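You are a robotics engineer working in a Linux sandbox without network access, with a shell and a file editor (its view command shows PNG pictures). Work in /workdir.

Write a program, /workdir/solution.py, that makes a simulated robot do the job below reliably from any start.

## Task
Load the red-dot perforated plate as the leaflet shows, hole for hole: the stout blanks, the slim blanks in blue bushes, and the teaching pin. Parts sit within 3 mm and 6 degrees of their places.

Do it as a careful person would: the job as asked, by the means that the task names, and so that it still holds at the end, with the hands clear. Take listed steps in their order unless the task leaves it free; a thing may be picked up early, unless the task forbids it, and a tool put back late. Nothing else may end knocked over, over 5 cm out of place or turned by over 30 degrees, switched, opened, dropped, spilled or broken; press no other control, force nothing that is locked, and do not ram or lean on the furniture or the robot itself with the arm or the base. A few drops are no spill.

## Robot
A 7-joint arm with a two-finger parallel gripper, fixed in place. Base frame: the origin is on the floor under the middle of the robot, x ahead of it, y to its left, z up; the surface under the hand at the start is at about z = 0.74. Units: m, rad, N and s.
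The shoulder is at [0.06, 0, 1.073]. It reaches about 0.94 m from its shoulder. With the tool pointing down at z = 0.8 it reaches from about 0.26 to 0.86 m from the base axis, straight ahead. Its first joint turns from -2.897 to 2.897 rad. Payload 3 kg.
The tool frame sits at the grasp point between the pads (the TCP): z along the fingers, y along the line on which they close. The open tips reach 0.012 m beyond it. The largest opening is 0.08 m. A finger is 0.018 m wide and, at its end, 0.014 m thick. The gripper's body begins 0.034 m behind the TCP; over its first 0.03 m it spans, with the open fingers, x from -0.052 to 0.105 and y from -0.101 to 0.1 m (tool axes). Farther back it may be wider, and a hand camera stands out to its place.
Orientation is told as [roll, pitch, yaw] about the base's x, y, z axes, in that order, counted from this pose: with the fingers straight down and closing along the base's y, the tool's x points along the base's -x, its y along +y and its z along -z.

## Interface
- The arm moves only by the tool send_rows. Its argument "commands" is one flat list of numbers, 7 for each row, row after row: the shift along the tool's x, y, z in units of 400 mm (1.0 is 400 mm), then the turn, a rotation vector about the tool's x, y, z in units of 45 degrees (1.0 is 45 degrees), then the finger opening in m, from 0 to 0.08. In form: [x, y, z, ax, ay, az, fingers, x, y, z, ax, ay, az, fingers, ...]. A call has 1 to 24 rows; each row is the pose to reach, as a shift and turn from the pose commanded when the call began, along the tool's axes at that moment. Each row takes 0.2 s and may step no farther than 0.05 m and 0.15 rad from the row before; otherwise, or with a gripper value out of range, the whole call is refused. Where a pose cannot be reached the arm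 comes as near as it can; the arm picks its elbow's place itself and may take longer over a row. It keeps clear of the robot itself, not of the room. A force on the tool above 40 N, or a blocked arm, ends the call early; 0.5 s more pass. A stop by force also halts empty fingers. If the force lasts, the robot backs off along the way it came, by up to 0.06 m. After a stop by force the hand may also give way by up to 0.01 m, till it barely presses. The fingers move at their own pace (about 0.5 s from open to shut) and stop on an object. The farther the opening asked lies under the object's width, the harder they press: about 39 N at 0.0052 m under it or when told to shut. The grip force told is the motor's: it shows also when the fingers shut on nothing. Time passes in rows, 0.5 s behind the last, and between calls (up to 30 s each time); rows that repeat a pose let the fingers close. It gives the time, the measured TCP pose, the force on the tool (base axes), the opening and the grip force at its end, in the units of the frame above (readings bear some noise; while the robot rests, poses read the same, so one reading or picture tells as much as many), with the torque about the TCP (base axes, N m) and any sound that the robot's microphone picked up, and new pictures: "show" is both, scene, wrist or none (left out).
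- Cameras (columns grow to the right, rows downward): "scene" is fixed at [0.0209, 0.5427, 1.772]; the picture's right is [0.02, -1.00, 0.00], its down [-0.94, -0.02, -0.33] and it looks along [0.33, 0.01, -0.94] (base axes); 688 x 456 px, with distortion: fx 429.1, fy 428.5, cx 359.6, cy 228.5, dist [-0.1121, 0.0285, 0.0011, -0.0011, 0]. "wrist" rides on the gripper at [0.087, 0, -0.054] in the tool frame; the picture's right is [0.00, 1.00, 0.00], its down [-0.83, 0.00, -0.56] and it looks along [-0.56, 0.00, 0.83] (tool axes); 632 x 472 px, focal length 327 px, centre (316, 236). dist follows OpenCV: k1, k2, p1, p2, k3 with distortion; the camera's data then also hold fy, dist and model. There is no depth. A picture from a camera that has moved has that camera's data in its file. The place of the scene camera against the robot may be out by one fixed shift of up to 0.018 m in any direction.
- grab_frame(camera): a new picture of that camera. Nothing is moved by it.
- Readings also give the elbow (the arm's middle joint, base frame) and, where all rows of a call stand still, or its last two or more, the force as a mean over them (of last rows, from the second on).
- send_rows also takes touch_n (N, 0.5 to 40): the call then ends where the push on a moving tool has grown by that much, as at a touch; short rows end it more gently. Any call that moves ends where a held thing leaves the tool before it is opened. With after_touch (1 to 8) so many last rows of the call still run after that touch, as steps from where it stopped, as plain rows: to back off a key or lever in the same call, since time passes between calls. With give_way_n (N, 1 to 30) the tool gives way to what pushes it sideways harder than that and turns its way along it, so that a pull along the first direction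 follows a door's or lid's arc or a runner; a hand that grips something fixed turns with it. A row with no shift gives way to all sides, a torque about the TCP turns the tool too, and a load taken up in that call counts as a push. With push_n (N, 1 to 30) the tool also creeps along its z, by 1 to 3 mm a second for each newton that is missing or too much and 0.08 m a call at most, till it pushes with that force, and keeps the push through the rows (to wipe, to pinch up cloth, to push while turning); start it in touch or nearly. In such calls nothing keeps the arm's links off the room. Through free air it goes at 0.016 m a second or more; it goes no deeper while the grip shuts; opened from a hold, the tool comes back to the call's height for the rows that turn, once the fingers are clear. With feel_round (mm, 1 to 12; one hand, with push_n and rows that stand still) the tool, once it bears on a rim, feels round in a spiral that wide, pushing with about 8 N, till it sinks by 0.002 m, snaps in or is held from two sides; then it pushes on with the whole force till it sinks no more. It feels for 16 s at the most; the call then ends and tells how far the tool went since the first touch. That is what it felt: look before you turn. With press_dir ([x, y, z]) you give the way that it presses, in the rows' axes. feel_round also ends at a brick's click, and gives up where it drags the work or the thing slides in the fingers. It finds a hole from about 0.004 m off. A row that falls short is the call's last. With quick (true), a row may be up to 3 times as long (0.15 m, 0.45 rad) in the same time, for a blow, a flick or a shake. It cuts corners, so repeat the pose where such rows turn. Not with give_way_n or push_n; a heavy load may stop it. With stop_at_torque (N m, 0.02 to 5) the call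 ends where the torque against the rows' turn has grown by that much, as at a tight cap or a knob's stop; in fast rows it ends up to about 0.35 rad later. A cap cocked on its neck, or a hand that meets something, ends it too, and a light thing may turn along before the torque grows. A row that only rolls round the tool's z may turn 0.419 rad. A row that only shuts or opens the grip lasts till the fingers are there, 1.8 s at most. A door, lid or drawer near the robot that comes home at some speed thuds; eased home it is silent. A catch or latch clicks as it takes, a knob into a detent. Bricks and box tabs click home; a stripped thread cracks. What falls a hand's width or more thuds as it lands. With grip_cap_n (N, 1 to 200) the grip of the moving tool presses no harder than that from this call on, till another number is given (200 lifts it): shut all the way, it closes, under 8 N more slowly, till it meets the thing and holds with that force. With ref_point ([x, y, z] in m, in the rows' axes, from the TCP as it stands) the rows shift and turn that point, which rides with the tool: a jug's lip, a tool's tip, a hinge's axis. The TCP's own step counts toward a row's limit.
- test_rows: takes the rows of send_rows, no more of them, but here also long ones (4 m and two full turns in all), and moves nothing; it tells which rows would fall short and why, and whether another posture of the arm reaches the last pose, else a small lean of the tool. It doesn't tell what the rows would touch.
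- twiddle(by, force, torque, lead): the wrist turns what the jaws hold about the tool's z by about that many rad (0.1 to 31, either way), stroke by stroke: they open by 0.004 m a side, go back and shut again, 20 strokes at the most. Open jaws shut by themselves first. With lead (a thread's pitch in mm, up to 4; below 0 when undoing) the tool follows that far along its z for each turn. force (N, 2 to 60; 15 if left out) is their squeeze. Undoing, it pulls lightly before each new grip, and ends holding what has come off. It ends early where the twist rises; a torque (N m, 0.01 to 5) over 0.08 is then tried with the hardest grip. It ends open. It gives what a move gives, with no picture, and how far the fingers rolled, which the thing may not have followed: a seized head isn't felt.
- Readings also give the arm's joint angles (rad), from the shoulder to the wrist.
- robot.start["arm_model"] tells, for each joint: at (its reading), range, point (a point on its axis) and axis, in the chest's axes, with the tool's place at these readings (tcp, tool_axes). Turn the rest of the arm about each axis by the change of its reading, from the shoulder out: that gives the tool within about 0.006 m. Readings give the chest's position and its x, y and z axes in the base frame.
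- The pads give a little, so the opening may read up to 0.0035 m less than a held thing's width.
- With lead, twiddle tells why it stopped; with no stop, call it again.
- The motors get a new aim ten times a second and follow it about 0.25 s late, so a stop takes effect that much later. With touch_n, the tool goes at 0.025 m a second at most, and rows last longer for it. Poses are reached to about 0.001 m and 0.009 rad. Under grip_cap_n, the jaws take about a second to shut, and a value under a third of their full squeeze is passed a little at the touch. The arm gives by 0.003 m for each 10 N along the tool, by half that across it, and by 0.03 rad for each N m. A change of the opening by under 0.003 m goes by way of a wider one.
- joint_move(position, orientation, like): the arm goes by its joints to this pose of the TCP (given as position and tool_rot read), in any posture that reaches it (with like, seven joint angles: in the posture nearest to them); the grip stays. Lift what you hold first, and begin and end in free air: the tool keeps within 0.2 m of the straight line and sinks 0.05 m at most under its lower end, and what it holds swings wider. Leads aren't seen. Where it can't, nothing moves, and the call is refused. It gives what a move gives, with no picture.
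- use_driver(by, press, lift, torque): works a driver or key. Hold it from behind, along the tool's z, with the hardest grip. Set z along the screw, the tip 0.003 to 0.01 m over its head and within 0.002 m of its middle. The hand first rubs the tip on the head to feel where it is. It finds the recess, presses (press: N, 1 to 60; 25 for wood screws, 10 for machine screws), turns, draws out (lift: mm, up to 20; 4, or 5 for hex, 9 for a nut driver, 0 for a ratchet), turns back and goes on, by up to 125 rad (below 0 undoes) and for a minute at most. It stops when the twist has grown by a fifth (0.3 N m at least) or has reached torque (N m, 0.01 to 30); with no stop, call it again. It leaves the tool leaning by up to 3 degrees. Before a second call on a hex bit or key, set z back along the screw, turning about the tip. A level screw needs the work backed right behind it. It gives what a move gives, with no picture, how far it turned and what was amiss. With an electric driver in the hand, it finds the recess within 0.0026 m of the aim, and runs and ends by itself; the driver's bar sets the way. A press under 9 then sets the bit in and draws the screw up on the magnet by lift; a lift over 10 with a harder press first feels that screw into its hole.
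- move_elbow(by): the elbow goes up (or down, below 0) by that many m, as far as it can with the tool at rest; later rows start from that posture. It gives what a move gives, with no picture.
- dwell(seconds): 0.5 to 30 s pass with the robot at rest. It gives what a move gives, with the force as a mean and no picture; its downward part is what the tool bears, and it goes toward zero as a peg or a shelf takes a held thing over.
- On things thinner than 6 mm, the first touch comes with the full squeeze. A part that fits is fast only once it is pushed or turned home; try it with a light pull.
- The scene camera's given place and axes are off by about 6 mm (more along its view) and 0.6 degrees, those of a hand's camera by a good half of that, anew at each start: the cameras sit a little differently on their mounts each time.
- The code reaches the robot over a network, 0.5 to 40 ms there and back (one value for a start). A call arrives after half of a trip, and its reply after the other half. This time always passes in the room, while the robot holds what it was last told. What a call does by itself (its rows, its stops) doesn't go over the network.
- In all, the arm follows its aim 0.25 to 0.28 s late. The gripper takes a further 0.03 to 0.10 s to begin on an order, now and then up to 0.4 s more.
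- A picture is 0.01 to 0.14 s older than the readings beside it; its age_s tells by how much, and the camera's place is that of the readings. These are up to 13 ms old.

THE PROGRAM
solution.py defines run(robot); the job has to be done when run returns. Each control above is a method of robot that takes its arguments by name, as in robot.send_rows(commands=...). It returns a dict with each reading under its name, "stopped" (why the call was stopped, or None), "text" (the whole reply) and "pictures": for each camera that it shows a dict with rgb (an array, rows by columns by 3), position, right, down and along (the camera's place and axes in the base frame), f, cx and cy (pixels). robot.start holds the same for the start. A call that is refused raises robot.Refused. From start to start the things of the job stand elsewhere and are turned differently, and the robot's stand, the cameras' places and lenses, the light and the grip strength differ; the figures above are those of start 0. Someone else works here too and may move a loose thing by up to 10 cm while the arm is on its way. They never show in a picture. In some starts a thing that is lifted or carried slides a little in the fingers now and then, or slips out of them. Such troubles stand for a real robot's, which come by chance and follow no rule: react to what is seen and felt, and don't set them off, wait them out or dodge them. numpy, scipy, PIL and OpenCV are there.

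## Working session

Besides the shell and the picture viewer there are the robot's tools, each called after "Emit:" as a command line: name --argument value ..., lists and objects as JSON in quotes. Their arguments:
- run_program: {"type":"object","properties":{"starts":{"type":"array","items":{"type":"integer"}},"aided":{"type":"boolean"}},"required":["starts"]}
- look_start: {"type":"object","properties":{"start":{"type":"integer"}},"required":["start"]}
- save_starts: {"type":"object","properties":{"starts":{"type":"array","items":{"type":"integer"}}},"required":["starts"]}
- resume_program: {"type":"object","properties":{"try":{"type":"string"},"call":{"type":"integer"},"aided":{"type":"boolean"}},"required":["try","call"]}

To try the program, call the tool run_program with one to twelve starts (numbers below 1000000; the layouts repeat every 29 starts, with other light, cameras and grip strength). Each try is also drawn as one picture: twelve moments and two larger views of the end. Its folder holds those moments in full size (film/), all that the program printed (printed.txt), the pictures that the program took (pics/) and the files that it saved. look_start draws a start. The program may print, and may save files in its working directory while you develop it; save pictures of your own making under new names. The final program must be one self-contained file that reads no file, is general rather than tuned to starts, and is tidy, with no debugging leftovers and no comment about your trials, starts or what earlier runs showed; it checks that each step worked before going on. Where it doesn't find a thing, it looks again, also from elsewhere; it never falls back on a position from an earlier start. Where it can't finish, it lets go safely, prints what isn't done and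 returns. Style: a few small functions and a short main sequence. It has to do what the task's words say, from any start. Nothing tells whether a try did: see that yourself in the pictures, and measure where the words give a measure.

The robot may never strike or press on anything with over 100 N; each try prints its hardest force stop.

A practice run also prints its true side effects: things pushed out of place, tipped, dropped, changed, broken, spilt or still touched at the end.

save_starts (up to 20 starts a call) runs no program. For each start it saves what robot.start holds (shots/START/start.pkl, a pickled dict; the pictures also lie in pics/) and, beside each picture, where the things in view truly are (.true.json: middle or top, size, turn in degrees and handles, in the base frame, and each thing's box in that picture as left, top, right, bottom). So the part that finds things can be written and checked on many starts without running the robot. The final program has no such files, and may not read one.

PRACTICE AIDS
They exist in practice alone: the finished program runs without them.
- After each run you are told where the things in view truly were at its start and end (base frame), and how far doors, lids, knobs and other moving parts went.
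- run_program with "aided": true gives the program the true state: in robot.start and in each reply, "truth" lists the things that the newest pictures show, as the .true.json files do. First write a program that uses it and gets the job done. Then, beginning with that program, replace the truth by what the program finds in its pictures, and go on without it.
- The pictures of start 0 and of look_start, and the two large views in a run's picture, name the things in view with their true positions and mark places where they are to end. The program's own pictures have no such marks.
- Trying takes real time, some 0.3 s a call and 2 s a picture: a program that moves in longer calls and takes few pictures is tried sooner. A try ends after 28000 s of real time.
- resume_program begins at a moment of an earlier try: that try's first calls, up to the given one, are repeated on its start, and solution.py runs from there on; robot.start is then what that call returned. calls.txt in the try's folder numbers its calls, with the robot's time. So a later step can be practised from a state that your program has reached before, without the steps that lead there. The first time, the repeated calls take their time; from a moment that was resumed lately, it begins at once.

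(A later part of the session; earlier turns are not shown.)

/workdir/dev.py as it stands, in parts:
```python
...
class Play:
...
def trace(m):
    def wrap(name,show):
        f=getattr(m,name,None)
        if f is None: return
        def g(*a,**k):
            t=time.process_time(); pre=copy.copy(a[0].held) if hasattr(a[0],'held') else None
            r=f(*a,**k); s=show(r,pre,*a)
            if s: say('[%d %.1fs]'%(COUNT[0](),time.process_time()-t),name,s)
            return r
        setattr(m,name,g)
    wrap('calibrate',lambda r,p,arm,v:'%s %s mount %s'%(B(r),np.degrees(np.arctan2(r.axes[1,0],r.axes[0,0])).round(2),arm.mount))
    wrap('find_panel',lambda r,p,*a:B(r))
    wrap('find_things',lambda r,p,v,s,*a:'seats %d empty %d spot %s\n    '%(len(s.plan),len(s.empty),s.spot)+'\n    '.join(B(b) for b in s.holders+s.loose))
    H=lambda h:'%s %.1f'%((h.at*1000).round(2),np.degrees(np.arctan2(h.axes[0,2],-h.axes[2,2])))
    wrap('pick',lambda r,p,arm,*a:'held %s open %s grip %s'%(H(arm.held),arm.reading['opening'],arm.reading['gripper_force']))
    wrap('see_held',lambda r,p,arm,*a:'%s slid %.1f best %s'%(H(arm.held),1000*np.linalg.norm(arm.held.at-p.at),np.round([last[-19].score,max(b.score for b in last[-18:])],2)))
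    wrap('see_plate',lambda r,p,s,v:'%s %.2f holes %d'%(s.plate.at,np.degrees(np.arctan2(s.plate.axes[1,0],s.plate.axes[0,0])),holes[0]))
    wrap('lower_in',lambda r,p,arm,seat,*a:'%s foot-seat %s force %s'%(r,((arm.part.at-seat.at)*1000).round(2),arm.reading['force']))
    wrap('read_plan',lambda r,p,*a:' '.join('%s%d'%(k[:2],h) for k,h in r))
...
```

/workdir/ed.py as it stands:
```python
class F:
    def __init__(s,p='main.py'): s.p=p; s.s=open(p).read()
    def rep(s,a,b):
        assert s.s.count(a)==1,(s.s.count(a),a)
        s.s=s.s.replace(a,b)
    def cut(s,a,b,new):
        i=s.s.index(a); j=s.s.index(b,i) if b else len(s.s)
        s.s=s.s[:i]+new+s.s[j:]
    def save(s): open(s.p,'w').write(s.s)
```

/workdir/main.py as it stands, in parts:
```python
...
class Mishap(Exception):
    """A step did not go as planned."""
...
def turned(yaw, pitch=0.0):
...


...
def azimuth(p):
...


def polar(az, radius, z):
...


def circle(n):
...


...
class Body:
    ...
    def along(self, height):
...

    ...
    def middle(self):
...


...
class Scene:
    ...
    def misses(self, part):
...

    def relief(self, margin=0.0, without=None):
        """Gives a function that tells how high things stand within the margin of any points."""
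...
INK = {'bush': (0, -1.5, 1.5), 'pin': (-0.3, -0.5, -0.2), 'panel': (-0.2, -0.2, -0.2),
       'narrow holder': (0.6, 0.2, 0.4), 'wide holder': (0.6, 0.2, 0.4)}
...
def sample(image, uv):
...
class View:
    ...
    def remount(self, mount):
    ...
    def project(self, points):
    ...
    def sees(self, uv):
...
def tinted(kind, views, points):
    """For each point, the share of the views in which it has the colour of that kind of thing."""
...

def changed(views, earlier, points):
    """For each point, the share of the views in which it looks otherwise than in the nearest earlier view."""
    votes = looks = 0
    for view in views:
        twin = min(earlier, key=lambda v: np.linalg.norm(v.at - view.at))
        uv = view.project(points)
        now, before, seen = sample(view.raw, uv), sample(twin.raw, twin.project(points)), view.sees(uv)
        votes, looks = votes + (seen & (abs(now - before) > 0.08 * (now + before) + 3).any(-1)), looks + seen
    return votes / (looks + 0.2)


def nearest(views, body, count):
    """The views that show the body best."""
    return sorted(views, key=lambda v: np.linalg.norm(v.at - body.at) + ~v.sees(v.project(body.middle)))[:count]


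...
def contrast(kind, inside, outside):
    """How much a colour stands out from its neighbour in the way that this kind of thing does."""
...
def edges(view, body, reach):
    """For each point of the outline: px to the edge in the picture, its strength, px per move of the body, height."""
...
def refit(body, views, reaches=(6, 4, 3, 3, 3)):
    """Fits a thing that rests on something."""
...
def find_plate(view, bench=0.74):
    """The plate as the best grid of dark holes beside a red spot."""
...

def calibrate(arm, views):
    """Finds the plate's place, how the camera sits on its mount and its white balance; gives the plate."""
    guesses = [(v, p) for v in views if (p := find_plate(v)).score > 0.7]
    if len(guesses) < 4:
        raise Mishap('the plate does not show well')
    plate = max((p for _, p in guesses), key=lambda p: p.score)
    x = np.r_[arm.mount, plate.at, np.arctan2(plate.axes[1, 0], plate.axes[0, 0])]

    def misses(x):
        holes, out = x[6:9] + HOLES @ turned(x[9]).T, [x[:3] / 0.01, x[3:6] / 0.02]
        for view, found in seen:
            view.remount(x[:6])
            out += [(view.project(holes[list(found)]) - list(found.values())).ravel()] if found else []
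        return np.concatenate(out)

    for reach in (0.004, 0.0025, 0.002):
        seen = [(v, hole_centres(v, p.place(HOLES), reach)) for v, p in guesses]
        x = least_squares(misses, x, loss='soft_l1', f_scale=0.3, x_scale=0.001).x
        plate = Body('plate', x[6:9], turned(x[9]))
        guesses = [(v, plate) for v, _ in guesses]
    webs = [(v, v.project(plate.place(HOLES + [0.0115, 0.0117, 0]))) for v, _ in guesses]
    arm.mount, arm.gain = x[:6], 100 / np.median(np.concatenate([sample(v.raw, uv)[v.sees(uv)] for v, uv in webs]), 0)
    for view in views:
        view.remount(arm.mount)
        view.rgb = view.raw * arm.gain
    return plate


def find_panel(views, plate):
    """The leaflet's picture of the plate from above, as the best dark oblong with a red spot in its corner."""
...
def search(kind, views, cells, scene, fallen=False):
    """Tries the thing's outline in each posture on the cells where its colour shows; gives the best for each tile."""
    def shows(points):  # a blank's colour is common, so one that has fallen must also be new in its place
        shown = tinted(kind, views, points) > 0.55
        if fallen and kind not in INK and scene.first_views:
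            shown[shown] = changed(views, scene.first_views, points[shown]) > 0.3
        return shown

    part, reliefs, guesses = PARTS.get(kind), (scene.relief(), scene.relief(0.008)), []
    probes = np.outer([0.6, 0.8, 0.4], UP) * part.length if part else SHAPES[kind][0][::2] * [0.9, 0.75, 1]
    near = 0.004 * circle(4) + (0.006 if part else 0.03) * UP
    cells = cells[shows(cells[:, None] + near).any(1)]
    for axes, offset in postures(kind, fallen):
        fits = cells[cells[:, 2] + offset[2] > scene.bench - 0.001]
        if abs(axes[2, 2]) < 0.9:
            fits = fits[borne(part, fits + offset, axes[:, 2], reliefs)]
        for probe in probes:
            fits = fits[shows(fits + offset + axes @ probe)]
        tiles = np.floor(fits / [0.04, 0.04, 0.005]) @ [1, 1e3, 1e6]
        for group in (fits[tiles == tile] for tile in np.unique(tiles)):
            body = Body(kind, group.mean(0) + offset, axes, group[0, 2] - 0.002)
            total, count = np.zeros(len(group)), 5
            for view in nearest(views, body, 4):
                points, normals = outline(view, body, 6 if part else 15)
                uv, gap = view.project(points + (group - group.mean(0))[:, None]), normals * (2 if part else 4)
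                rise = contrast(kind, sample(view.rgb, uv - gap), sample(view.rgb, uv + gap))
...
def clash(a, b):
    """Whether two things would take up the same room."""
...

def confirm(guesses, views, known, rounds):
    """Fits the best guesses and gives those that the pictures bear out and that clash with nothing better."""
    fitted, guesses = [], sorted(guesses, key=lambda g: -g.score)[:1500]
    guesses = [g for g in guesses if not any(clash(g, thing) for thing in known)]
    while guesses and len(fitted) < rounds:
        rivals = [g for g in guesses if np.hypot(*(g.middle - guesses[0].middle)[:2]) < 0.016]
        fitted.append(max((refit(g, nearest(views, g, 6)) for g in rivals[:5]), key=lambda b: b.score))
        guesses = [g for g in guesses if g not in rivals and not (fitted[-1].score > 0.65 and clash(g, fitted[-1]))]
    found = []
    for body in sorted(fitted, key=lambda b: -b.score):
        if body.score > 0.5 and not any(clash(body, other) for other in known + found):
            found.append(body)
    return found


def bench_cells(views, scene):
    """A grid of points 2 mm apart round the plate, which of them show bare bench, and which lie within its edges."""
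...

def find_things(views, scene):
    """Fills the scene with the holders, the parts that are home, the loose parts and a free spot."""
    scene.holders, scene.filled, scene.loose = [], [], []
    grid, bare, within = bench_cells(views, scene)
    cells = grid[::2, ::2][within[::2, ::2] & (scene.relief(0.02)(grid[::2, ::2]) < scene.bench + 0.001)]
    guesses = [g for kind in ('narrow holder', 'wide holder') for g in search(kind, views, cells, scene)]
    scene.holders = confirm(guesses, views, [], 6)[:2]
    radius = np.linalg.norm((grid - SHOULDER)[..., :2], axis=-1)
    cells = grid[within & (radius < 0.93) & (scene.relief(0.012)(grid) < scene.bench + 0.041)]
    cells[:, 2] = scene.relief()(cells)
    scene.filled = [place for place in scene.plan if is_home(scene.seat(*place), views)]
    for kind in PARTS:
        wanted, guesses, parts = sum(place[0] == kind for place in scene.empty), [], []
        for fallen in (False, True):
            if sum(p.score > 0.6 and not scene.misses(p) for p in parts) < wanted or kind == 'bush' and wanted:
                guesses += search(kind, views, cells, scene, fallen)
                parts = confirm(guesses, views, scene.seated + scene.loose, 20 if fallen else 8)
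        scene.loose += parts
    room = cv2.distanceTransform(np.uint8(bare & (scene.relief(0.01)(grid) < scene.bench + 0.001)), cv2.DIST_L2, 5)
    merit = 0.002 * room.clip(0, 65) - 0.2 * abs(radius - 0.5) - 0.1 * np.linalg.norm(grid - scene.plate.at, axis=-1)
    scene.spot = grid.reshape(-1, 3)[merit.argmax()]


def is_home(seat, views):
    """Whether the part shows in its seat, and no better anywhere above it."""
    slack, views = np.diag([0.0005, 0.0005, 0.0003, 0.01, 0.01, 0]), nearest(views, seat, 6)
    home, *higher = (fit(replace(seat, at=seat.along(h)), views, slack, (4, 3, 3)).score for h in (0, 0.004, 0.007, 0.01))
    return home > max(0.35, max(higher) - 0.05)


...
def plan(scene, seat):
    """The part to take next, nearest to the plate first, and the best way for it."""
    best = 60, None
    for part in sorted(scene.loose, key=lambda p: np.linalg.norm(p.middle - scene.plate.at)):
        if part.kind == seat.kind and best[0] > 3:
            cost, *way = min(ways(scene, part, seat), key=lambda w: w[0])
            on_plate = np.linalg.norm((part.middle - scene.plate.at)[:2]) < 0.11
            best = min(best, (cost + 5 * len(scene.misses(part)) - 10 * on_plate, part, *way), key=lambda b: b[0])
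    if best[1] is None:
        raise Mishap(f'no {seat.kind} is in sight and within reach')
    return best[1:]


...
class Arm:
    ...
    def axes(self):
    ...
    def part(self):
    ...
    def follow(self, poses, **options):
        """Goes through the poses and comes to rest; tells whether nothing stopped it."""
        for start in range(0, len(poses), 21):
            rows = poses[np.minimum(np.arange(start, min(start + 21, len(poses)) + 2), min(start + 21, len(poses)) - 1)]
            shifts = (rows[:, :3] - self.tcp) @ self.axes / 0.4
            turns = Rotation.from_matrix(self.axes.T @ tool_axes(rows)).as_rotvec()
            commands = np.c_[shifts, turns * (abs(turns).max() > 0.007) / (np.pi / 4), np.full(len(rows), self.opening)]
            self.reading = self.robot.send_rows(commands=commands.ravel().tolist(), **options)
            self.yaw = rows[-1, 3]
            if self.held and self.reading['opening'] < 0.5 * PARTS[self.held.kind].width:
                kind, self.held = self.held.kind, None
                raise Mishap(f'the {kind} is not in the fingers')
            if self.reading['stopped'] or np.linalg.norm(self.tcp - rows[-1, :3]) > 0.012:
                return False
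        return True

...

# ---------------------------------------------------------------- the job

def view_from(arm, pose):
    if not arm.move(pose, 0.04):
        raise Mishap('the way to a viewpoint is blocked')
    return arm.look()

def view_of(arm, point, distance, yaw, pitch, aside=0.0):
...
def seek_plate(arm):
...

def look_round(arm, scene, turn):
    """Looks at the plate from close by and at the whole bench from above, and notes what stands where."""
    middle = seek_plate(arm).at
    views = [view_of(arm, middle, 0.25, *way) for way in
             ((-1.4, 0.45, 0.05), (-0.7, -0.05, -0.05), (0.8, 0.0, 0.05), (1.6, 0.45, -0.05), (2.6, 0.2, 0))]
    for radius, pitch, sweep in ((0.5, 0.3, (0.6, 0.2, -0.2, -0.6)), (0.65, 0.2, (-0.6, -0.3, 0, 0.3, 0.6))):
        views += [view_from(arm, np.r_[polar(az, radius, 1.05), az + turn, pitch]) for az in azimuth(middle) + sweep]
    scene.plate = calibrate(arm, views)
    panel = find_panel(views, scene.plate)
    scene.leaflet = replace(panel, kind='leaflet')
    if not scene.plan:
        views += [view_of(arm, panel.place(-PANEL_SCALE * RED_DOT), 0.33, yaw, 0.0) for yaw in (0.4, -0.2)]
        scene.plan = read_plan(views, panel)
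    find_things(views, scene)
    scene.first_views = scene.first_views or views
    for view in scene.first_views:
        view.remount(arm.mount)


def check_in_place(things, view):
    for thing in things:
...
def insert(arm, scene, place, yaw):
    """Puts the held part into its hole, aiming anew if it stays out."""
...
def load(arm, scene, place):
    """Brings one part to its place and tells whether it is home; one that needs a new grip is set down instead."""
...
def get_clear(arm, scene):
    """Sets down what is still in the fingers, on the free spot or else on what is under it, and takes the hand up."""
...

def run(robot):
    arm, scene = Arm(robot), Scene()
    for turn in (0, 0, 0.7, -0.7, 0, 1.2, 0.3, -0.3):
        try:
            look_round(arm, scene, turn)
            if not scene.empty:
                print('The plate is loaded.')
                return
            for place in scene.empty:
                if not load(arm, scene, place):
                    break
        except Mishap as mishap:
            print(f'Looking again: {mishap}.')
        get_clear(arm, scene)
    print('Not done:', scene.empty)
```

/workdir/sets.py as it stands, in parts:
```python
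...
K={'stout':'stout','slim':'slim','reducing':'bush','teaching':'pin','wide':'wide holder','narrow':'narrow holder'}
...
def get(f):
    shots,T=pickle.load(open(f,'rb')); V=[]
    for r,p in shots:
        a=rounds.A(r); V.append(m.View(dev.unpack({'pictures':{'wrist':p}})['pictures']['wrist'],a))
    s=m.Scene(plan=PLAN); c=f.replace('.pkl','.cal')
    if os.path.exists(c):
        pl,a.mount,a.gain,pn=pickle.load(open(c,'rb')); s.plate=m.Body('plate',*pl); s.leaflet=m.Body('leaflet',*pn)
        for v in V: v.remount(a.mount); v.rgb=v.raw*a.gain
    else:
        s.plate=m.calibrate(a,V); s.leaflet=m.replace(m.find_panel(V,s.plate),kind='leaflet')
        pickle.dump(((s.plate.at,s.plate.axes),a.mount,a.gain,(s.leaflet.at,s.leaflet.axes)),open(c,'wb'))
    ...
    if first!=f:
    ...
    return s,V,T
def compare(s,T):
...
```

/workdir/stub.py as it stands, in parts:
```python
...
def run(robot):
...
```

```bash
cd /workdir && cat tmp/o1.txt; cat > /tmp/d.py <<'EOF'
import sys; sys.path.insert(0,'/workdir')
import sets,off,cv2,numpy as np,main as m,dev
for f in ['sets/017_start0_277.pkl','sets/017_start6_295.pkl','sets/017_start14_284.pkl','sets/017_start9_279.pkl']:
    s,V,T=sets.get(f)
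    for t in T:
        if t['tilt']>20 and t['name'][:3] in('sto','sli'):
            k=sets.K[t['name'].split()[0]]; c=np.array(t['centre']); best=None
            if c[0]>1: continue
            for yaw in np.radians(np.arange(0,360,6)):
                ax=m.turned(yaw,np.radians(t['tilt'])); b=m.Body(k,c-ax[:,2]*m.PARTS[k].length/2,ax,0.738); r=m.fit(b,m.nearest(V,b,6),np.eye(6)*1e-4,(3,))
                if best is None or r.score>best.score: best=r
            r=m.refit(best,m.nearest(V,best,6)); P=r.along(np.array([0.05,0.4,0.6,0.8,0.95])[:,None]*m.PARTS[k].length)
            print(f[5:-4],t['centre'],t['tilt'],dev.B(r),'views',np.array([m.refit(r,[v]).score for v in m.nearest(V,r,8)]).round(2),'tint',m.tinted(k,V,P).round(2),'chg',m.changed(V,s.first_views,P).round(2))
    g,_,_=m.bench_cells(V,s); s.holders=[]; G=g.copy(); G[...,2]=s.relief()(g)+0.004
    im=np.dstack([m.changed(V,s.first_views,G)>0.3,m.changed(V,s.first_views,G)>0.5,m.tinted('slim',V,G)>0.55]).astype(np.uint8)*255
    cv2.imwrite('tmp/c_%s.png'%f[9:-4],im)
import glob
I=[cv2.imread(f) for f in sorted(glob.glob('tmp/c_*.png'))]; cv2.imwrite('tmp/a.png',np.vstack([np.hstack(I[:2]),np.hstack(I[2:])]))
EOF
python /tmp/d.py
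```

```text
017_start0_277 209s filled 7 stout ok(tilt 112/68 d0.6 s0.76); MISSING slim [0.491, 0.455, 0.75] tilt 81 (d188); FALSE stout(0.6463 0.4622 0.7723 ax -0.52 0.85 -0.07 s0.70)
017_start6_295 169s filled 7 stout ok(tilt 90/86 d3.1 s0.58); pin ok(tilt 90/89 d1.0 s0.92); MISSING slim [0.74, -0.005, 0.744] tilt 90 (d196); MISSING slim [0.737, -0.032, 0.744] tilt 90 (d218); FALSE stout(0.7630 -0.1442 0.7720 ax 0.07 0.99 -0.07 s0.64)
017_start0_277 [0.184, 0.709, 0.765] 112 stout(0.2124 0.7456 0.7840 ax -0.56 -0.74 -0.37 s0.74) views [0.81 0.76 0.47 0.78 0.5  0.61 0.78 0.  ] tint [0.97 0.96 0.96 0.97 0.97] chg [0.65 0.96 0.77 0.81 0.83]
017_start0_277 [0.491, 0.455, 0.75] 81 slim(0.5280 0.4394 0.7445 ax -0.91 0.38 0.15 s0.72) views [0.63 0.65 0.58 0.77 0.63 0.7  0.49 0.77] tint [0.98 0.98 0.98 0.98 0.98] chg [0.98 0.98 0.98 0.98 0.66]
017_start6_295 [0.766, 0.318, 0.747] 90 stout(0.7343 0.2808 0.7429 ax 0.66 0.75 0.04 s0.59) views [0.84 0.62 0.58 0.61 0.57 0.35 0.81 0.59] tint [0.98 0.98 0.98 0.98 0.97] chg [0.98 0.98 0.88 0.78 0.83]
017_start6_295 [0.74, -0.005, 0.744] 90 slim(0.7014 0.0047 0.7449 ax 0.98 -0.21 -0.02 s0.50) views [0.42 0.66 0.44 0.38 0.49 0.5  0.54 0.52] tint [0.98 0.98 0.98 0.98 0.98] chg [0.9  0.8  0.98 0.98 0.98]
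017_start6_295 [0.737, -0.032, 0.744] 90 slim(0.6987 -0.0355 0.7424 ax 0.99 0.13 -0.02 s0.66) views [0.37 0.57 0.66 0.43 0.59 0.67 0.54 0.34] tint [0.98 0.98 0.98 0.98 0.98] chg [0.71 0.89 0.98 0.98 0.98]
017_start14_284 [0.625, 0.41, 0.744] 90 slim(0.5969 0.3836 0.7392 ax 0.76 0.65 -0.07 s0.56) views [0.47 0.44 0.72 0.68 0.6  0.24 0.52 0.18] tint [0.98 0.98 0.98 0.98 0.98] chg [0.66 0.41 0.49 0.33 0.57]
017_start14_284 [0.701, 0.355, 0.774] 90 slim(0.6767 0.3864 0.7737 ax 0.61 -0.79 0.01 s0.84) views [0.86 0.81 0.68 0.85 0.5  0.7  0.74 0.  ] tint [0.97 0.97 0.95 0.95 0.95] chg [0.69 0.42 0.48 0.95 0.71]
017_start9_279 [0.676, 0.108, 0.787] 90 stout(0.6889 0.0615 0.7859 ax -0.24 0.97 -0.05 s0.40) views [0.49 0.53 0.51 0.4  0.35 0.45 0.42 0.61] tint [0.98 0.98 0.98 0.98 0.98] chg [0.8  0.69 0.71 0.89 0.98]
017_start9_279 [0.628, -0.116, 0.744] 90 slim(0.5882 -0.1152 0.7424 ax 1.00 -0.02 0.01 s0.40) views [0.6  0.57 0.51 0.69 0.39 0.57 0.5  0.49] tint [0.98 0.98 0.98 0.98 0.98] chg [0.87 0.98 0.87 0.87 0.87]
```

View /workdir/tmp/a.png

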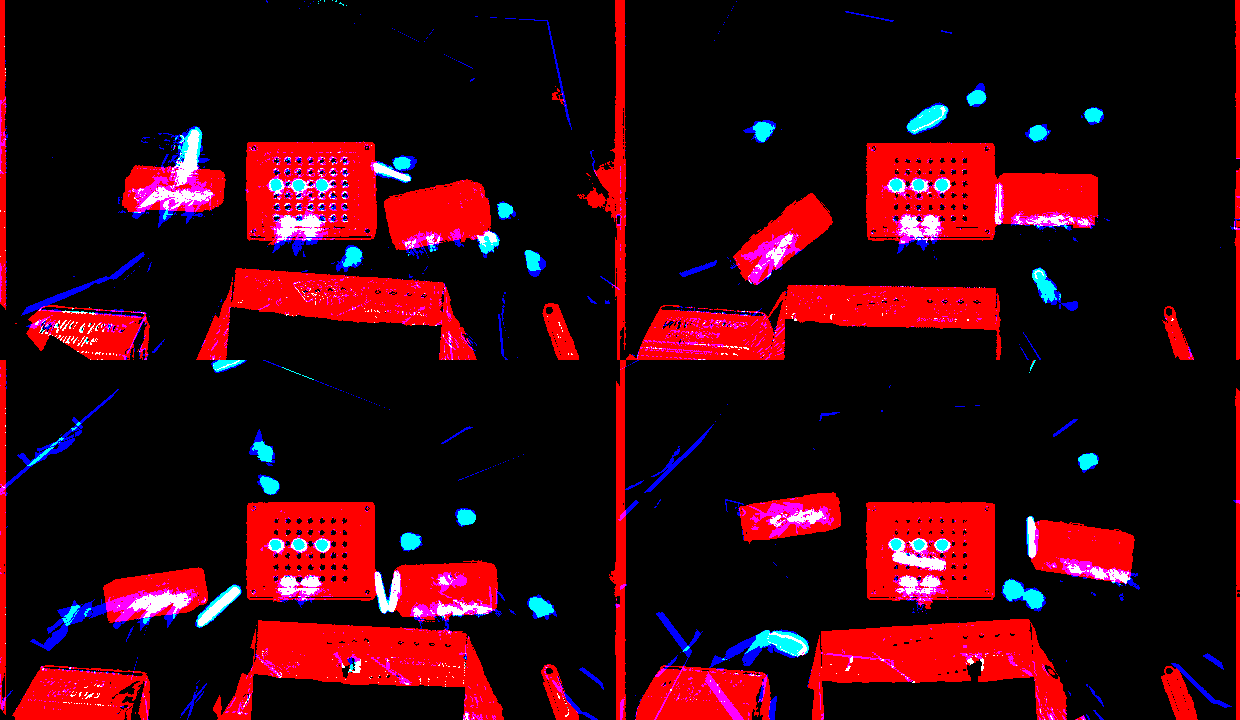

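```bash
cd /workdir && cat > /tmp/e.py <<'EOF'
import sys; sys.path.insert(0,'/workdir')
from ed import F
f=F()
f.rep("""        metal = ~(blue | dark | green & (g > 65))  # it may mirror the bench, but dimly
        tints = {'bush': blue, 'pin': dark, 'bench': green & ~dark, 'stout': metal, 'slim': metal}
        votes, looks = votes + (seen & tints.get(kind, metal & (g > 90))), looks + seen
""","""        metal = ~(blue | dark) & (g < np.where(green, 65, 120))  # it may mirror the bench, but dimly
        tints = {'bush': blue, 'pin': dark, 'bench': green & ~dark, 'stout': metal, 'slim': metal}
        votes, looks = votes + (seen & tints.get(kind, ~(blue | green) & (g > 90))), looks + seen
""")
f.cut("def contrast(","def edges(",'''def contrast(body, inside, outside):
    """How much a colour stands out from its neighbour in the way that this thing does."""
    step = inside - outside
    if body.kind not in INK and abs(body.axes[2, 2]) > 0.9:  # a standing blank has dark sides and a bright top
        return np.sqrt(step ** 2 @ np.float32([0.4] * 3))
    return (step @ np.float32(INK.get(body.kind, (-0.2, -0.9, 0)))).clip(0)


''')
f.rep("contrast(body.kind, colour","contrast(body, colour")
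f.rep("contrast(kind, sample","contrast(body, sample")
f.save()
EOF
python /tmp/e.py; python /tmp/d.py | cut -c1-230
```

```text
017_start0_277 [0.184, 0.709, 0.765] 112 stout(0.2124 0.7456 0.7841 ax -0.56 -0.74 -0.37 s0.82) views [0.78 0.87 0.72 0.78 0.6  0.44 0.55 0.  ] tint [0.48 0.58 0.58 0.48 0.48] chg [0.65 0.96 0.77 0.81 0.81]
017_start0_277 [0.491, 0.455, 0.75] 81 slim(0.5280 0.4394 0.7445 ax -0.91 0.38 0.15 s0.71) views [0.68 0.53 0.54 0.84 0.66 0.74 0.8  0.79] tint [0.87 0.88 0.89 0.89 0.9 ] chg [0.98 0.98 0.98 0.98 0.66]
017_start6_295 [0.766, 0.318, 0.747] 90 stout(0.7323 0.2818 0.7467 ax 0.68 0.74 0.00 s0.74) views [0.83 0.77 0.62 0.64 0.78 0.68 0.84 0.49] tint [0.8  0.89 0.98 0.98 0.85] chg [0.71 0.98 0.98 0.88 0.85]
017_start6_295 [0.74, -0.005, 0.744] 90 slim(0.7793 -0.0116 0.7434 ax -0.99 0.15 0.01 s0.63) views [0.52 0.7  0.74 0.34 0.66 0.56 0.54 0.56] tint [0.98 0.98 0.89 0.9  0.9 ] chg [0.88 0.89 0.71 0.66 0.74]
017_start6_295 [0.737, -0.032, 0.744] 90 slim(0.6979 -0.0371 0.7445 ax 0.99 0.13 -0.01 s0.62) views [0.4  0.75 0.72 0.45 0.59 0.6  0.33 0.52] tint [0.71 0.8  0.88 0.88 0.97] chg [0.8  0.54 0.69 0.78 0.97]
017_start14_284 [0.625, 0.41, 0.744] 90 slim(0.6023 0.3800 0.7461 ax 0.63 0.77 -0.12 s0.34) views [0.45 0.33 0.37 0.22 0.52 0.75 0.41 0.56] tint [0.74 0.74 0.82 0.74 0.74] chg [0.57 0.57 0.57 0.57 0.66]
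017_start14_284 [0.701, 0.355, 0.774] 90 slim(0.6768 0.3864 0.7737 ax 0.61 -0.79 0.01 s0.89) views [0.86 0.76 0.85 0.85 0.86 0.83 0.81 0.  ] tint [0.28 0.56 0.48 0.48 0.48] chg [0.69 0.42 0.48 0.95 0.71]
017_start9_279 [0.676, 0.108, 0.787] 90 stout(0.6849 0.0589 0.7866 ax -0.17 0.98 -0.00 s0.50) views [0.63 0.5  0.48 0.47 0.42 0.51 0.59 0.53] tint [0.54 0.49 0.45 0.36 0.36] chg [0.89 0.78 0.62 0.89 0.89]
017_start9_279 [0.628, -0.116, 0.744] 90 slim(0.6673 -0.1141 0.7416 ax -1.00 -0.03 0.02 s0.37) views [0.41 0.64 0.32 0.43 0.48 0.37 0.6  0.65] tint [0.87 0.87 0.87 0.76 0.54] chg [0.87 0.98 0.87 0.98 0.87]
```

```bash
cd /workdir && (python sets.py sets/017_start0_277.pkl sets/017_start6_295.pkl > tmp/o1.txt 2>&1 &) ; cat > /tmp/p.py <<'EOF'
import sys; sys.path.insert(0,'/workdir')
import sets,main as m,cProfile,pstats,time
s0=m.search
def search(*a):
    t=time.process_time(); r=s0(*a); print('  search',a[0],a[4:],len(r),'%.1f'%(time.process_time()-t)); return r
m.search=search
for f in sys.argv[1:]:
    s,V,T=sets.get(f)
    cProfile.run('m.find_things(V,s)','/tmp/prof'); print(sets.compare(s,T))
pstats.Stats('/tmp/prof').sort_stats('cumtime').print_stats(18)
EOF
timeout 560 python /tmp/p.py sets/017_start14_284.pkl sets/017_start9_279.pkl | cut -c1-600; cat tmp/o1.txt
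```

```text
  search narrow holder () 366 4.0
  search wide holder () 291 3.4
  search stout (False,) 75 2.9
  search bush (False,) 11 2.1
  search bush (True,) 691 10.5
  search slim (False,) 80 3.0
  search slim (True,) 3481 52.9
  search pin (False,) 0 2.6
  search pin (True,) 209 19.7
['pin ok(tilt 90/89 d0.8 s0.89)', 'MISSING slim [0.625, 0.41, 0.744] tilt 90 (d99)', 'slim ok(tilt 90/89 d0.4 s0.90)', 'FALSE slim(0.4584 0.8038 0.7461 ax 0.74 -0.67 -0.04 s0.67)']
  search narrow holder () 377 2.7
  search wide holder () 312 3.5
  search stout (False,) 67 2.9
  search stout (True,) 5128 82.3
  search bush (False,) 15 2.6
  search bush (True,) 588 9.4
  search slim (False,) 75 3.1
  search slim (True,) 4139 63.9
  search pin (False,) 0 2.4
  search pin (True,) 312 20.7
['MISSING stout [0.676, 0.108, 0.787] tilt 90 (d47)', 'pin ok(tilt 90/90 d1.0 s0.85)', 'MISSING slim [0.628, -0.116, 0.744] tilt 90 (d230)', 'MISSING slim [1.046, -0.235, 0.744] tilt 90 (d532)']
Mon Dec 21 19:40:43 2026    /tmp/prof

         34125205 function calls (34068829 primitive calls) in 221.498 seconds

   Ordered by: cumulative time
   List reduced from 197 to 18 due to restriction <18>

   ncalls  tottime  percall  cumtime  percall filename:lineno(function)
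        1    0.000    0.000  221.498  221.498 {built-in method builtins.exec}
        1    0.000    0.000  221.498  221.498 <string>:1(<module>)
        1    0.028    0.028  221.497  221.497 /workdir/main.py:542(find_things)
       10    0.001    0.000  200.717   20.072 /tmp/p.py:4(search)
       10    5.940    0.594  200.715   20.072 /workdir/main.py:479(search)
    10377    0.407    0.000  113.482    0.011 /workdir/main.py:481(shows)
    10378   15.162    0.001   65.720    0.006 /workdir/main.py:233(tinted)
   815584   14.548    0.000   56.527    0.000 /workdir/main.py:189(sample)
     5225    3.234    0.001   47.710    0.009 /workdir/main.py:246(changed)
   609466   40.783    0.000   40.783    0.000 /workdir/main.py:216(project)
    51936   13.923    0.000   40.283    0.001 /workdir/main.py:262(outline)
   815584   31.164    0.000   31.164    0.000 {remap}
   428004    3.470    0.000   27.311    0.000 /workdir/main.py:220(sees)
   129526    1.158    0.000   19.462    0.000 {built-in method builtins.min}
        9    0.299    0.033   18.570    2.063 /workdir/main.py:518(confirm)
  1170400    4.695    0.000   18.304    0.000 /workdir/main.py:250(<lambda>)
   180245    0.594    0.000   16.998    0.000 {built-in method builtins.sorted}


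017_start0_277 156s filled 7 stout ok(tilt 112/68 d0.7 s0.82); MISSING slim [0.491, 0.455, 0.75] tilt 81 (d188); FALSE slim(0.5906 0.6488 0.7470 ax -0.75 0.66 -0.03 s0.61)
017_start6_295 150s filled 7 stout ok(tilt 90/89 d0.6 s0.74); pin ok(tilt 90/89 d1.0 s0.92); MISSING slim [0.74, -0.005, 0.744] tilt 90 (d196); MISSING slim [0.737, -0.032, 0.744] tilt 90 (d218)
```

```bash
cd /workdir && cat > /tmp/g.py <<'EOF'
import sys; sys.path.insert(0,'/workdir')
import sets,main as m,numpy as np,dev,pickle
f,kind=sys.argv[1:3]
s,V,T=sets.get(f); keep={}
s0=m.search
class Stop(Exception): pass
def search(k,views,cells,scene,fallen=False):
    if k==kind and fallen: keep['g']=s0(k,views,cells,scene,fallen); raise Stop
    return s0(k,views,cells,scene,fallen) if not fallen else []
m.search=search
try: m.find_things(V,s)
except Stop: pass
G=sorted(keep['g'],key=lambda g:-g.score)
for t in T:
    if t['tilt']>20 and sets.K.get(t['name'].split()[0])==kind:
        print(t['centre'],[(i,dev.B(g)) for i,g in enumerate(G) if np.linalg.norm(g.middle-t['centre'])<0.008][:3])
for g in G[:40:4]: print(dev.B(g),g.middle.round(3))
EOF
python /tmp/g.py sets/017_start0_277.pkl slim > tmp/o1.txt & python /tmp/g.py sets/017_start6_295.pkl slim; wait; cat tmp/o1.txt
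```

```text
[0.74, -0.005, 0.744] [(33, 'slim(0.7003 0.0075 0.7438 ax 0.98 -0.18 0.00 s0.45)'), (44, 'slim(0.7795 -0.0059 0.7438 ax -0.99 0.14 -0.00 s0.43)'), (109, 'slim(0.7784 -0.0091 0.7437 ax -0.97 0.24 0.10 s0.39)')]
[0.737, -0.032, 0.744] [(85, 'slim(0.7744 -0.0347 0.7437 ax -0.99 -0.06 0.10 s0.40)'), (134, 'slim(0.7740 -0.0206 0.7438 ax -0.99 -0.16 0.00 s0.38)'), (147, 'slim(0.6982 -0.0308 0.7438 ax 1.00 0.10 0.00 s0.38)')]
slim(0.6626 0.1505 0.7568 ax -0.22 0.20 0.96 s0.51) [0.654 0.158 0.795]
slim(0.6570 0.1832 0.7568 ax -0.15 0.26 0.96 s0.48) [0.651 0.193 0.795]
slim(0.6529 0.0884 0.7568 ax -0.07 0.29 0.96 s0.47) [0.65  0.1   0.795]
slim(0.6427 0.1347 0.7568 ax 0.11 0.28 0.96 s0.46) [0.647 0.146 0.795]
slim(0.8022 0.3499 0.7438 ax -0.65 -0.76 0.00 s0.46) [0.776 0.32  0.744]
slim(0.6388 0.1529 0.7568 ax 0.19 -0.23 0.96 s0.46) [0.646 0.144 0.795]
slim(0.6705 0.2025 0.7568 ax -0.29 -0.05 0.96 s0.45) [0.659 0.201 0.795]
slim(0.6302 0.1914 0.7568 ax 0.30 0.00 0.96 s0.45) [0.642 0.191 0.795]
slim(0.6353 0.1493 0.7568 ax 0.25 -0.16 0.96 s0.45) [0.645 0.143 0.795]
slim(0.6546 0.1823 0.7568 ax -0.21 -0.20 0.96 s0.44) [0.646 0.174 0.795]
[0.491, 0.455, 0.75] [(148, 'slim(0.5310 0.4402 0.7445 ax -0.94 0.33 0.00 s0.40)'), (153, 'slim(0.4557 0.4690 0.7445 ax 0.93 -0.37 0.00 s0.40)'), (185, 'slim(0.5310 0.4373 0.7445 ax -0.90 0.43 0.00 s0.38)')]
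slim(0.1562 0.6654 0.7439 ax 0.57 0.72 0.39 s0.54) [0.179 0.694 0.759]
slim(0.4258 0.5908 0.7575 ax -0.14 -0.26 0.96 s0.51) [0.42  0.58  0.796]
slim(0.1659 0.6808 0.7436 ax 0.55 0.69 0.48 s0.49) [0.188 0.708 0.763]
slim(0.4075 0.5941 0.7575 ax -0.27 0.13 0.96 s0.48) [0.397 0.599 0.796]
slim(0.4032 0.6131 0.7575 ax -0.27 -0.13 0.96 s0.47) [0.393 0.608 0.796]
slim(0.4105 0.6177 0.7575 ax -0.21 -0.20 0.96 s0.47) [0.402 0.61  0.796]
slim(0.4138 0.6382 0.7575 ax -0.06 -0.29 0.96 s0.47) [0.411 0.627 0.796]
slim(0.3678 0.6455 0.7575 ax -0.27 -0.13 0.96 s0.46) [0.357 0.64  0.796]
slim(0.4061 0.5955 0.7575 ax -0.27 0.13 0.96 s0.45) [0.395 0.601 0.796]
slim(0.4146 0.6012 0.7575 ax -0.27 0.13 0.96 s0.45) [0.404 0.606 0.796]
```

```bash
cd /workdir && cat > /tmp/e.py <<'EOF'
import sys; sys.path.insert(0,'/workdir')
from ed import F
f=F()
f.rep("abs(body.axes[2, 2]) > 0.9:  # a standing","abs(body.axes[2, 2]) > 0.99:  # a standing")
f.save()
EOF
python /tmp/e.py; python /tmp/g.py sets/017_start0_277.pkl slim > tmp/o1.txt & python /tmp/g.py sets/017_start6_295.pkl slim; wait; cat tmp/o1.txt
```

```text
[0.74, -0.005, 0.744] [(2, 'slim(0.7003 0.0075 0.7438 ax 0.98 -0.18 0.00 s0.45)'), (4, 'slim(0.7795 -0.0059 0.7438 ax -0.99 0.14 -0.00 s0.43)'), (14, 'slim(0.7784 -0.0091 0.7437 ax -0.97 0.24 0.10 s0.39)')]
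[0.737, -0.032, 0.744] [(8, 'slim(0.7744 -0.0347 0.7437 ax -0.99 -0.06 0.10 s0.40)'), (19, 'slim(0.7740 -0.0206 0.7438 ax -0.99 -0.16 0.00 s0.38)'), (21, 'slim(0.6982 -0.0308 0.7438 ax 1.00 0.10 0.00 s0.38)')]
slim(0.8022 0.3499 0.7438 ax -0.65 -0.76 0.00 s0.46) [0.776 0.32  0.744]
slim(0.7795 -0.0059 0.7438 ax -0.99 0.14 -0.00 s0.43) [ 0.74  -0.     0.744]
slim(0.7744 -0.0347 0.7437 ax -0.99 -0.06 0.10 s0.40) [ 0.735 -0.037  0.748]
slim(0.6898 -0.0387 0.7437 ax 1.00 0.00 0.10 s0.40) [ 0.73  -0.039  0.748]
slim(0.7624 -0.0408 0.7437 ax -0.99 0.04 0.10 s0.39) [ 0.723 -0.039  0.748]
slim(0.7604 -0.0029 0.7437 ax -0.99 0.14 0.10 s0.38) [0.721 0.003 0.748]
slim(0.7644 -0.0388 0.7437 ax -0.99 0.04 0.10 s0.37) [ 0.725 -0.037  0.748]
slim(0.7018 -0.0408 0.7437 ax 0.99 0.10 0.10 s0.36) [ 0.741 -0.037  0.748]
slim(0.7568 -0.0010 0.7436 ax -0.97 0.14 0.20 s0.35) [0.718 0.005 0.752]
slim(0.7568 -0.0032 0.7436 ax -0.95 0.23 0.20 s0.35) [0.719 0.006 0.752]
[0.491, 0.455, 0.75] [(31, 'slim(0.5310 0.4402 0.7445 ax -0.94 0.33 0.00 s0.40)'), (33, 'slim(0.4557 0.4690 0.7445 ax 0.93 -0.37 0.00 s0.40)'), (44, 'slim(0.5310 0.4373 0.7445 ax -0.90 0.43 0.00 s0.38)')]
slim(0.1562 0.6654 0.7439 ax 0.57 0.72 0.39 s0.54) [0.179 0.694 0.759]
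slim(0.2300 0.7629 0.7744 ax -0.57 -0.82 0.00 s0.48) [0.207 0.73  0.774]
slim(0.1727 0.6876 0.7433 ax 0.51 0.65 0.56 s0.45) [0.193 0.713 0.766]
slim(0.2257 0.7644 0.7744 ax -0.49 -0.87 0.00 s0.43) [0.206 0.73  0.774]
slim(0.1650 0.7010 0.7433 ax 0.68 0.47 0.56 s0.42) [0.192 0.72  0.766]
slim(0.1697 0.6906 0.7433 ax 0.58 0.59 0.56 s0.42) [0.193 0.714 0.766]
slim(0.4138 0.6382 0.7575 ax -0.06 -0.29 0.96 s0.41) [0.411 0.627 0.796]
slim(0.2033 0.7189 0.7445 ax -0.65 -0.76 0.00 s0.40) [0.177 0.689 0.745]
slim(0.2105 0.7231 0.7445 ax -0.73 -0.69 0.00 s0.40) [0.181 0.696 0.745]
slim(0.1568 0.6926 0.7436 ax 0.72 0.50 0.48 s0.39) [0.186 0.712 0.763]
```

```bash
cd /workdir && cat > /tmp/e.py <<'EOF'
import sys; sys.path.insert(0,'/workdir')
from ed import F
f=F()
f.cut("def changed(","def nearest(",'''def changed(pairs, points):
    """For each point, the share of the views in which it looks otherwise than in their earlier twins."""
    votes = looks = 0
    for view, twin in pairs:
        uv = view.project(points)
        now, before, seen = sample(view.raw, uv), sample(twin.raw, twin.project(points)), view.sees(uv)
        votes, looks = votes + (seen & (abs(now - before) > 0.08 * (now + before) + 3).any(-1)), looks + seen
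    return votes / (looks + 0.2)


''')
f.rep("changed(views, scene.first_views, points[shown])","changed(pairs, points[shown])")
f.rep("        if fallen and kind not in INK and scene.first_views:\n","        if fallen and kind not in INK and pairs and shown.any():\n")
f.rep("""    probes = np.outer([0.6""","""    pairs = [(v, min(scene.first_views, key=lambda o: np.linalg.norm(o.at - v.at))) for v in views if scene.first_views]
    probes = np.outer([0.6""")
f.rep("            fits = fits[shows(fits + offset + axes @ probe)]","            fits = fits[shows(fits + offset + axes @ probe)] if len(fits) else fits")
f.rep("def confirm(guesses, views, known, rounds):","def confirm(guesses, views, known, rounds, least=0.5):")
f.rep("if body.score > 0.5 and not any(clash","if body.score > least and not any(clash")
f.rep("scene.seated + scene.loose, 20 if fallen else 8)","scene.seated + scene.loose, *((30, 0.45) if fallen else (10,)))")
f.rep("    return home > max(0.35, max(higher) - 0.05)","    return home > max(0.35, max(higher) - 0.15 / len(views) ** 0.5)")
f.rep("""            best = min(best, (cost + 5 * len(scene.misses(part)) - 10 * on_plate, part, *way), key=lambda b: b[0])""",
"""            doubt = 5 * len(scene.misses(part)) + 50 * max(0.6 - part.score, 0)
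            best = min(best, (cost + doubt - 10 * on_plate, part, *way), key=lambda b: b[0])""")
# the plate
f.cut("def calibrate(","    plate = max((p for _, p in guesses)",'''def calibrate(arm, views, last_seen):
    """Finds the plate's place, how the camera sits on its mount and its white balance; gives the plate."""
    guesses = [(v, p) for v in views if (p := find_plate(v)).score > 0.7]
    if len(guesses) < 4:  # something may be lying on the red dot
        guesses = [(v, last_seen) for v in views if v.sees(v.project(last_seen.at))]
''')
f.rep("""        x = least_squares(misses, x, loss='soft_l1', f_scale=0.3""","""        if sum(len(found) for _, found in seen) < 50:
            raise Mishap('the holes of the plate do not show well')
        x = least_squares(misses, x, loss='soft_l1', f_scale=0.3""")
f.cut("def look_round(","    panel = find_panel(views",'''def look_round(arm, scene, turn):
    """Notes what stands where. With a turn, it also looks farther afield and with the hand turned by that much."""
    plate = scene.plate or seek_plate(arm)
    views = [view_of(arm, plate.at, 0.25, *way) for way in
             ((-1.4, 0.45, 0.05), (-0.7, -0.05, -0.05), (0.8, 0.0, 0.05), (1.6, 0.45, -0.05), (2.6, 0.2, 0))]
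    rings = [(0.5, 0, 0.3, np.linspace(0.6, -0.6, 4)), (0.65, 0, 0.2, np.linspace(-0.6, 0.6, 5))]
    if turn:
        rings += [(0.58, turn, 0.25, np.linspace(0.7, -0.7, 5)), (0.4, 0, 0.35, np.linspace(-0.9, 0.9, 4))]
    for radius, yaw, pitch, sweep in rings:
        views += [view_from(arm, np.r_[polar(az, radius, 1.05), az + yaw, pitch]) for az in azimuth(plate.at) + sweep]
    scene.plate = None
    scene.plate = calibrate(arm, views, plate)
''')
f.rep("""    find_things(views, scene)
    scene.first_views = scene.first_views or views
    for view in scene.first_views:
        view.remount(arm.mount)
""","""    for view in scene.first_views:
        view.remount(arm.mount)
    find_things(views, scene)
    scene.first_views = scene.first_views or views
""")
f.rep("""            self.reading = self.robot.send_rows(commands=commands.ravel().tolist(), **options)
""","""            try:
                self.reading = self.robot.send_rows(commands=commands.ravel().tolist(), **options)
            except self.robot.Refused:
                return False
""")
f.cut("def run(robot):",None,'''def report(scene):
    for kind, hole in scene.empty:
        print(f'Not done: no {kind} is home in row {hole // 7 + 1}, column {hole % 7 + 1} from the red dot.')
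    if not scene.empty:
        print('The plate is loaded.' if scene.plan else 'Not done: the plate or its leaflet could not be read.')


def run(robot):
    arm, scene = Arm(robot), Scene()
    setbacks = most = 0
    while setbacks < len(TURNS):
        try:
            look_round(arm, scene, TURNS[setbacks])
            if not scene.empty:
                break
            for place in scene.empty:
                if not load(arm, scene, place):
                    break
        except Mishap as mishap:
            print(f'Looking again: {mishap}.')
        get_clear(arm, scene)
        setbacks, most = (0, len(scene.filled)) if len(scene.filled) > most else (setbacks + 1, most)
    report(scene)
''')
f.rep("""# ---------------------------------------------------------------- the job

""","""# ---------------------------------------------------------------- the job

TURNS = (0, 0, 0.7, -0.7, 1.2, 0.3, -1.1)  # for the looks round, as long as they bring no more parts home


""")
f.save()
f=F('dev.py')
f.rep("wrap('calibrate',lambda r,p,arm,v:","wrap('calibrate',lambda r,p,arm,v,*a:")
f.save()
f=F('sets.py')
f.rep("m.calibrate(a,V)","m.calibrate(a,V,None)")
f.save()
EOF
python /tmp/e.py; ls sets/*.pkl | grep -vE "013_start[378]_(4|5)|013_start[37]_3[89]" > /tmp/all; wc -l /tmp/all; (nohup python sets.py $(sed -n '1~2p' /tmp/all) > tmp/o1.txt 2>&1 &); (nohup python sets.py $(sed -n '2~2p' /tmp/all) > tmp/o2.txt 2>&1 &); sleep 570; cat tmp/o1.txt tmp/o2.txt | sort | cut -c1-400
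```

```text
55 /tmp/all
012_start4_30 41s filled 0 
012_start4_371 11s filled 12 
013_start1_196 75s filled 5 slim ok(tilt 0/0 d0.7 s0.58); bush ok(tilt 81/80 d1.2 s0.92); slim ok(tilt 0/0 d0.6 s0.54); FALSE slim(0.6628 0.5698 0.7445 ax -0.64 0.77 -0.00 s0.47)
013_start1_32 135s filled 0 slim ok(tilt 0/0 d0.6 s0.55); slim ok(tilt 0/0 d0.4 s0.59); slim ok(tilt 0/12 d1.9 s0.49); FALSE slim(0.5195 0.7419 0.7442 ax -0.63 0.77 -0.01 s0.67); FALSE slim(0.5405 0.7161 0.7448 ax 0.64 -0.76 -0.01 s0.61); FALSE slim(0.6757 0.5540 0.7443 ax 0.63 -0.78 0.01 s0.57); FALSE slim(0.6159 0.6425 0.7612 ax -0.51 0.82 0.24 s0.56); FALSE slim(0.0878 0.9324 0.7454 ax -0.85 -0
013_start1_381 8s filled 12 
013_start3_30 36s filled 0 MISSING bush [0.874, -0.224, 0.756] tilt 0 (d316)
013_start3_366 11s filled 12 
013_start7_30 36s filled 0 
013_start7_348 12s filled 12 
013_start8_157 35s filled 4 
013_start8_279 17s filled 7 
013_start8_30 39s filled 0 
015_start11_214 31s filled 6 
015_start11_31 37s filled 0 
015_start11_396 8s filled 12 
015_start21_230 91s filled 6 slim ok(tilt 0/0 d0.2 s0.59); bush ok(tilt 90/92 d0.6 s0.85); slim ok(tilt 0/0 d1.0 s0.54)
015_start21_31 128s filled 0 bush ok(tilt 180/179 d1.4 s0.89); slim ok(tilt 0/0 d0.6 s0.54); FALSE slim(0.7192 0.4825 0.7455 ax 0.76 -0.65 -0.02 s0.58); FALSE slim(0.6511 0.5430 0.7453 ax 0.76 -0.65 -0.02 s0.56)
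015_start21_398 104s filled 6 slim ok(tilt 0/0 d0.8 s0.58); slim ok(tilt 0/0 d0.6 s0.57); bush ok(tilt 90/93 d1.1 s0.83)
015_start21_659 9s filled 12 
```

```bash
cd /workdir && pkill -f sets.py; cat > /tmp/e.py <<'EOF'
import sys; sys.path.insert(0,'/workdir')
from ed import F
f=F()
f.cut("def confirm(","def bench_cells(",'''def best_fits(guesses, views, known, count):
    """Fits the best guesses that keep clear of known things, one for each place."""
    fitted, guesses = [], sorted(guesses, key=lambda g: -g.score)[:1500]
    guesses = [g for g in guesses if not any(clash(g, thing) for thing in known)]
    while guesses and len(fitted) < count:
        rivals = [g for g in guesses if np.hypot(*(g.middle - guesses[0].middle)[:2]) < 0.016]
        fitted.append(max((refit(g, nearest(views, g, 6)) for g in rivals[:5]), key=lambda b: b.score))
        guesses = [g for g in guesses if g not in rivals and not (fitted[-1].score > 0.65 and clash(g, fitted[-1]))]
    return fitted


def borne_out(fitted, known, least):
    """Those fits that the pictures bear out and that clash with nothing better."""
    found = []
    for body in sorted(fitted, key=lambda b: -b.score):
        if body.score > least and not any(clash(body, other) for other in known + found):
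            found.append(body)
    return found


def find_parts(kind, views, cells, scene):
    """The loose parts of one kind. Fallen ones are sought if too few stand, or if they could be taken for standing."""
    wanted, known = sum(place[0] == kind for place in scene.empty), scene.seated + scene.loose
    fitted = best_fits(search(kind, views, cells, scene), views, known, 10) if wanted else []
    parts = borne_out(fitted, known, 0.48)
    if sum(kind != 'bush' and not scene.misses(part) for part in parts) < wanted:
        fitted += best_fits(search(kind, views, cells, scene, fallen=True), views, known, 25)
        parts = borne_out(fitted, known, 0.45)
    return parts


''')
f.rep("confirm(guesses, views, [], 6)[:2]","borne_out(best_fits(guesses, views, [], 6), [], 0.5)[:2]")
f.cut("        wanted, guesses, parts = sum(","    room = cv2","""        scene.loose += find_parts(kind, views, cells, scene)
""")
f.rep("50 * max(0.6 - part.score, 0)","50 * max(0.55 - part.score, 0)")
f.save()
EOF
python /tmp/e.py; cat > /tmp/h.py <<'EOF'
import sys; sys.path.insert(0,'/workdir')
import sets,main as m,numpy as np,cv2,dev
I=[]
for f in ['sets/013_start3_30.pkl','sets/016_start5_30.pkl','sets/016_start18_30.pkl','sets/017_start10_30.pkl']:
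    s,V,T=sets.get(f); g,bare,within=m.bench_cells(V,s)
    looks=sum(v.sees(v.project(g)).astype(int) for v in V)
    im=np.dstack([bare*120,within*120,(looks.clip(0,4)*60)]).astype(np.uint8)
    for t in T:
        q=(np.array(t['centre'])-s.plate.at)@s.plate.axes; cv2.circle(im,(int((q[0]+.62)/.002),int((q[1]+.38)/.002)),4,(255,255,255),1)
    I.append(im)
cv2.imwrite('tmp/a.png',np.vstack([np.hstack(I[:2]),np.hstack(I[2:])]))
EOF
python /tmp/h.py
```

```text
(no output)
```

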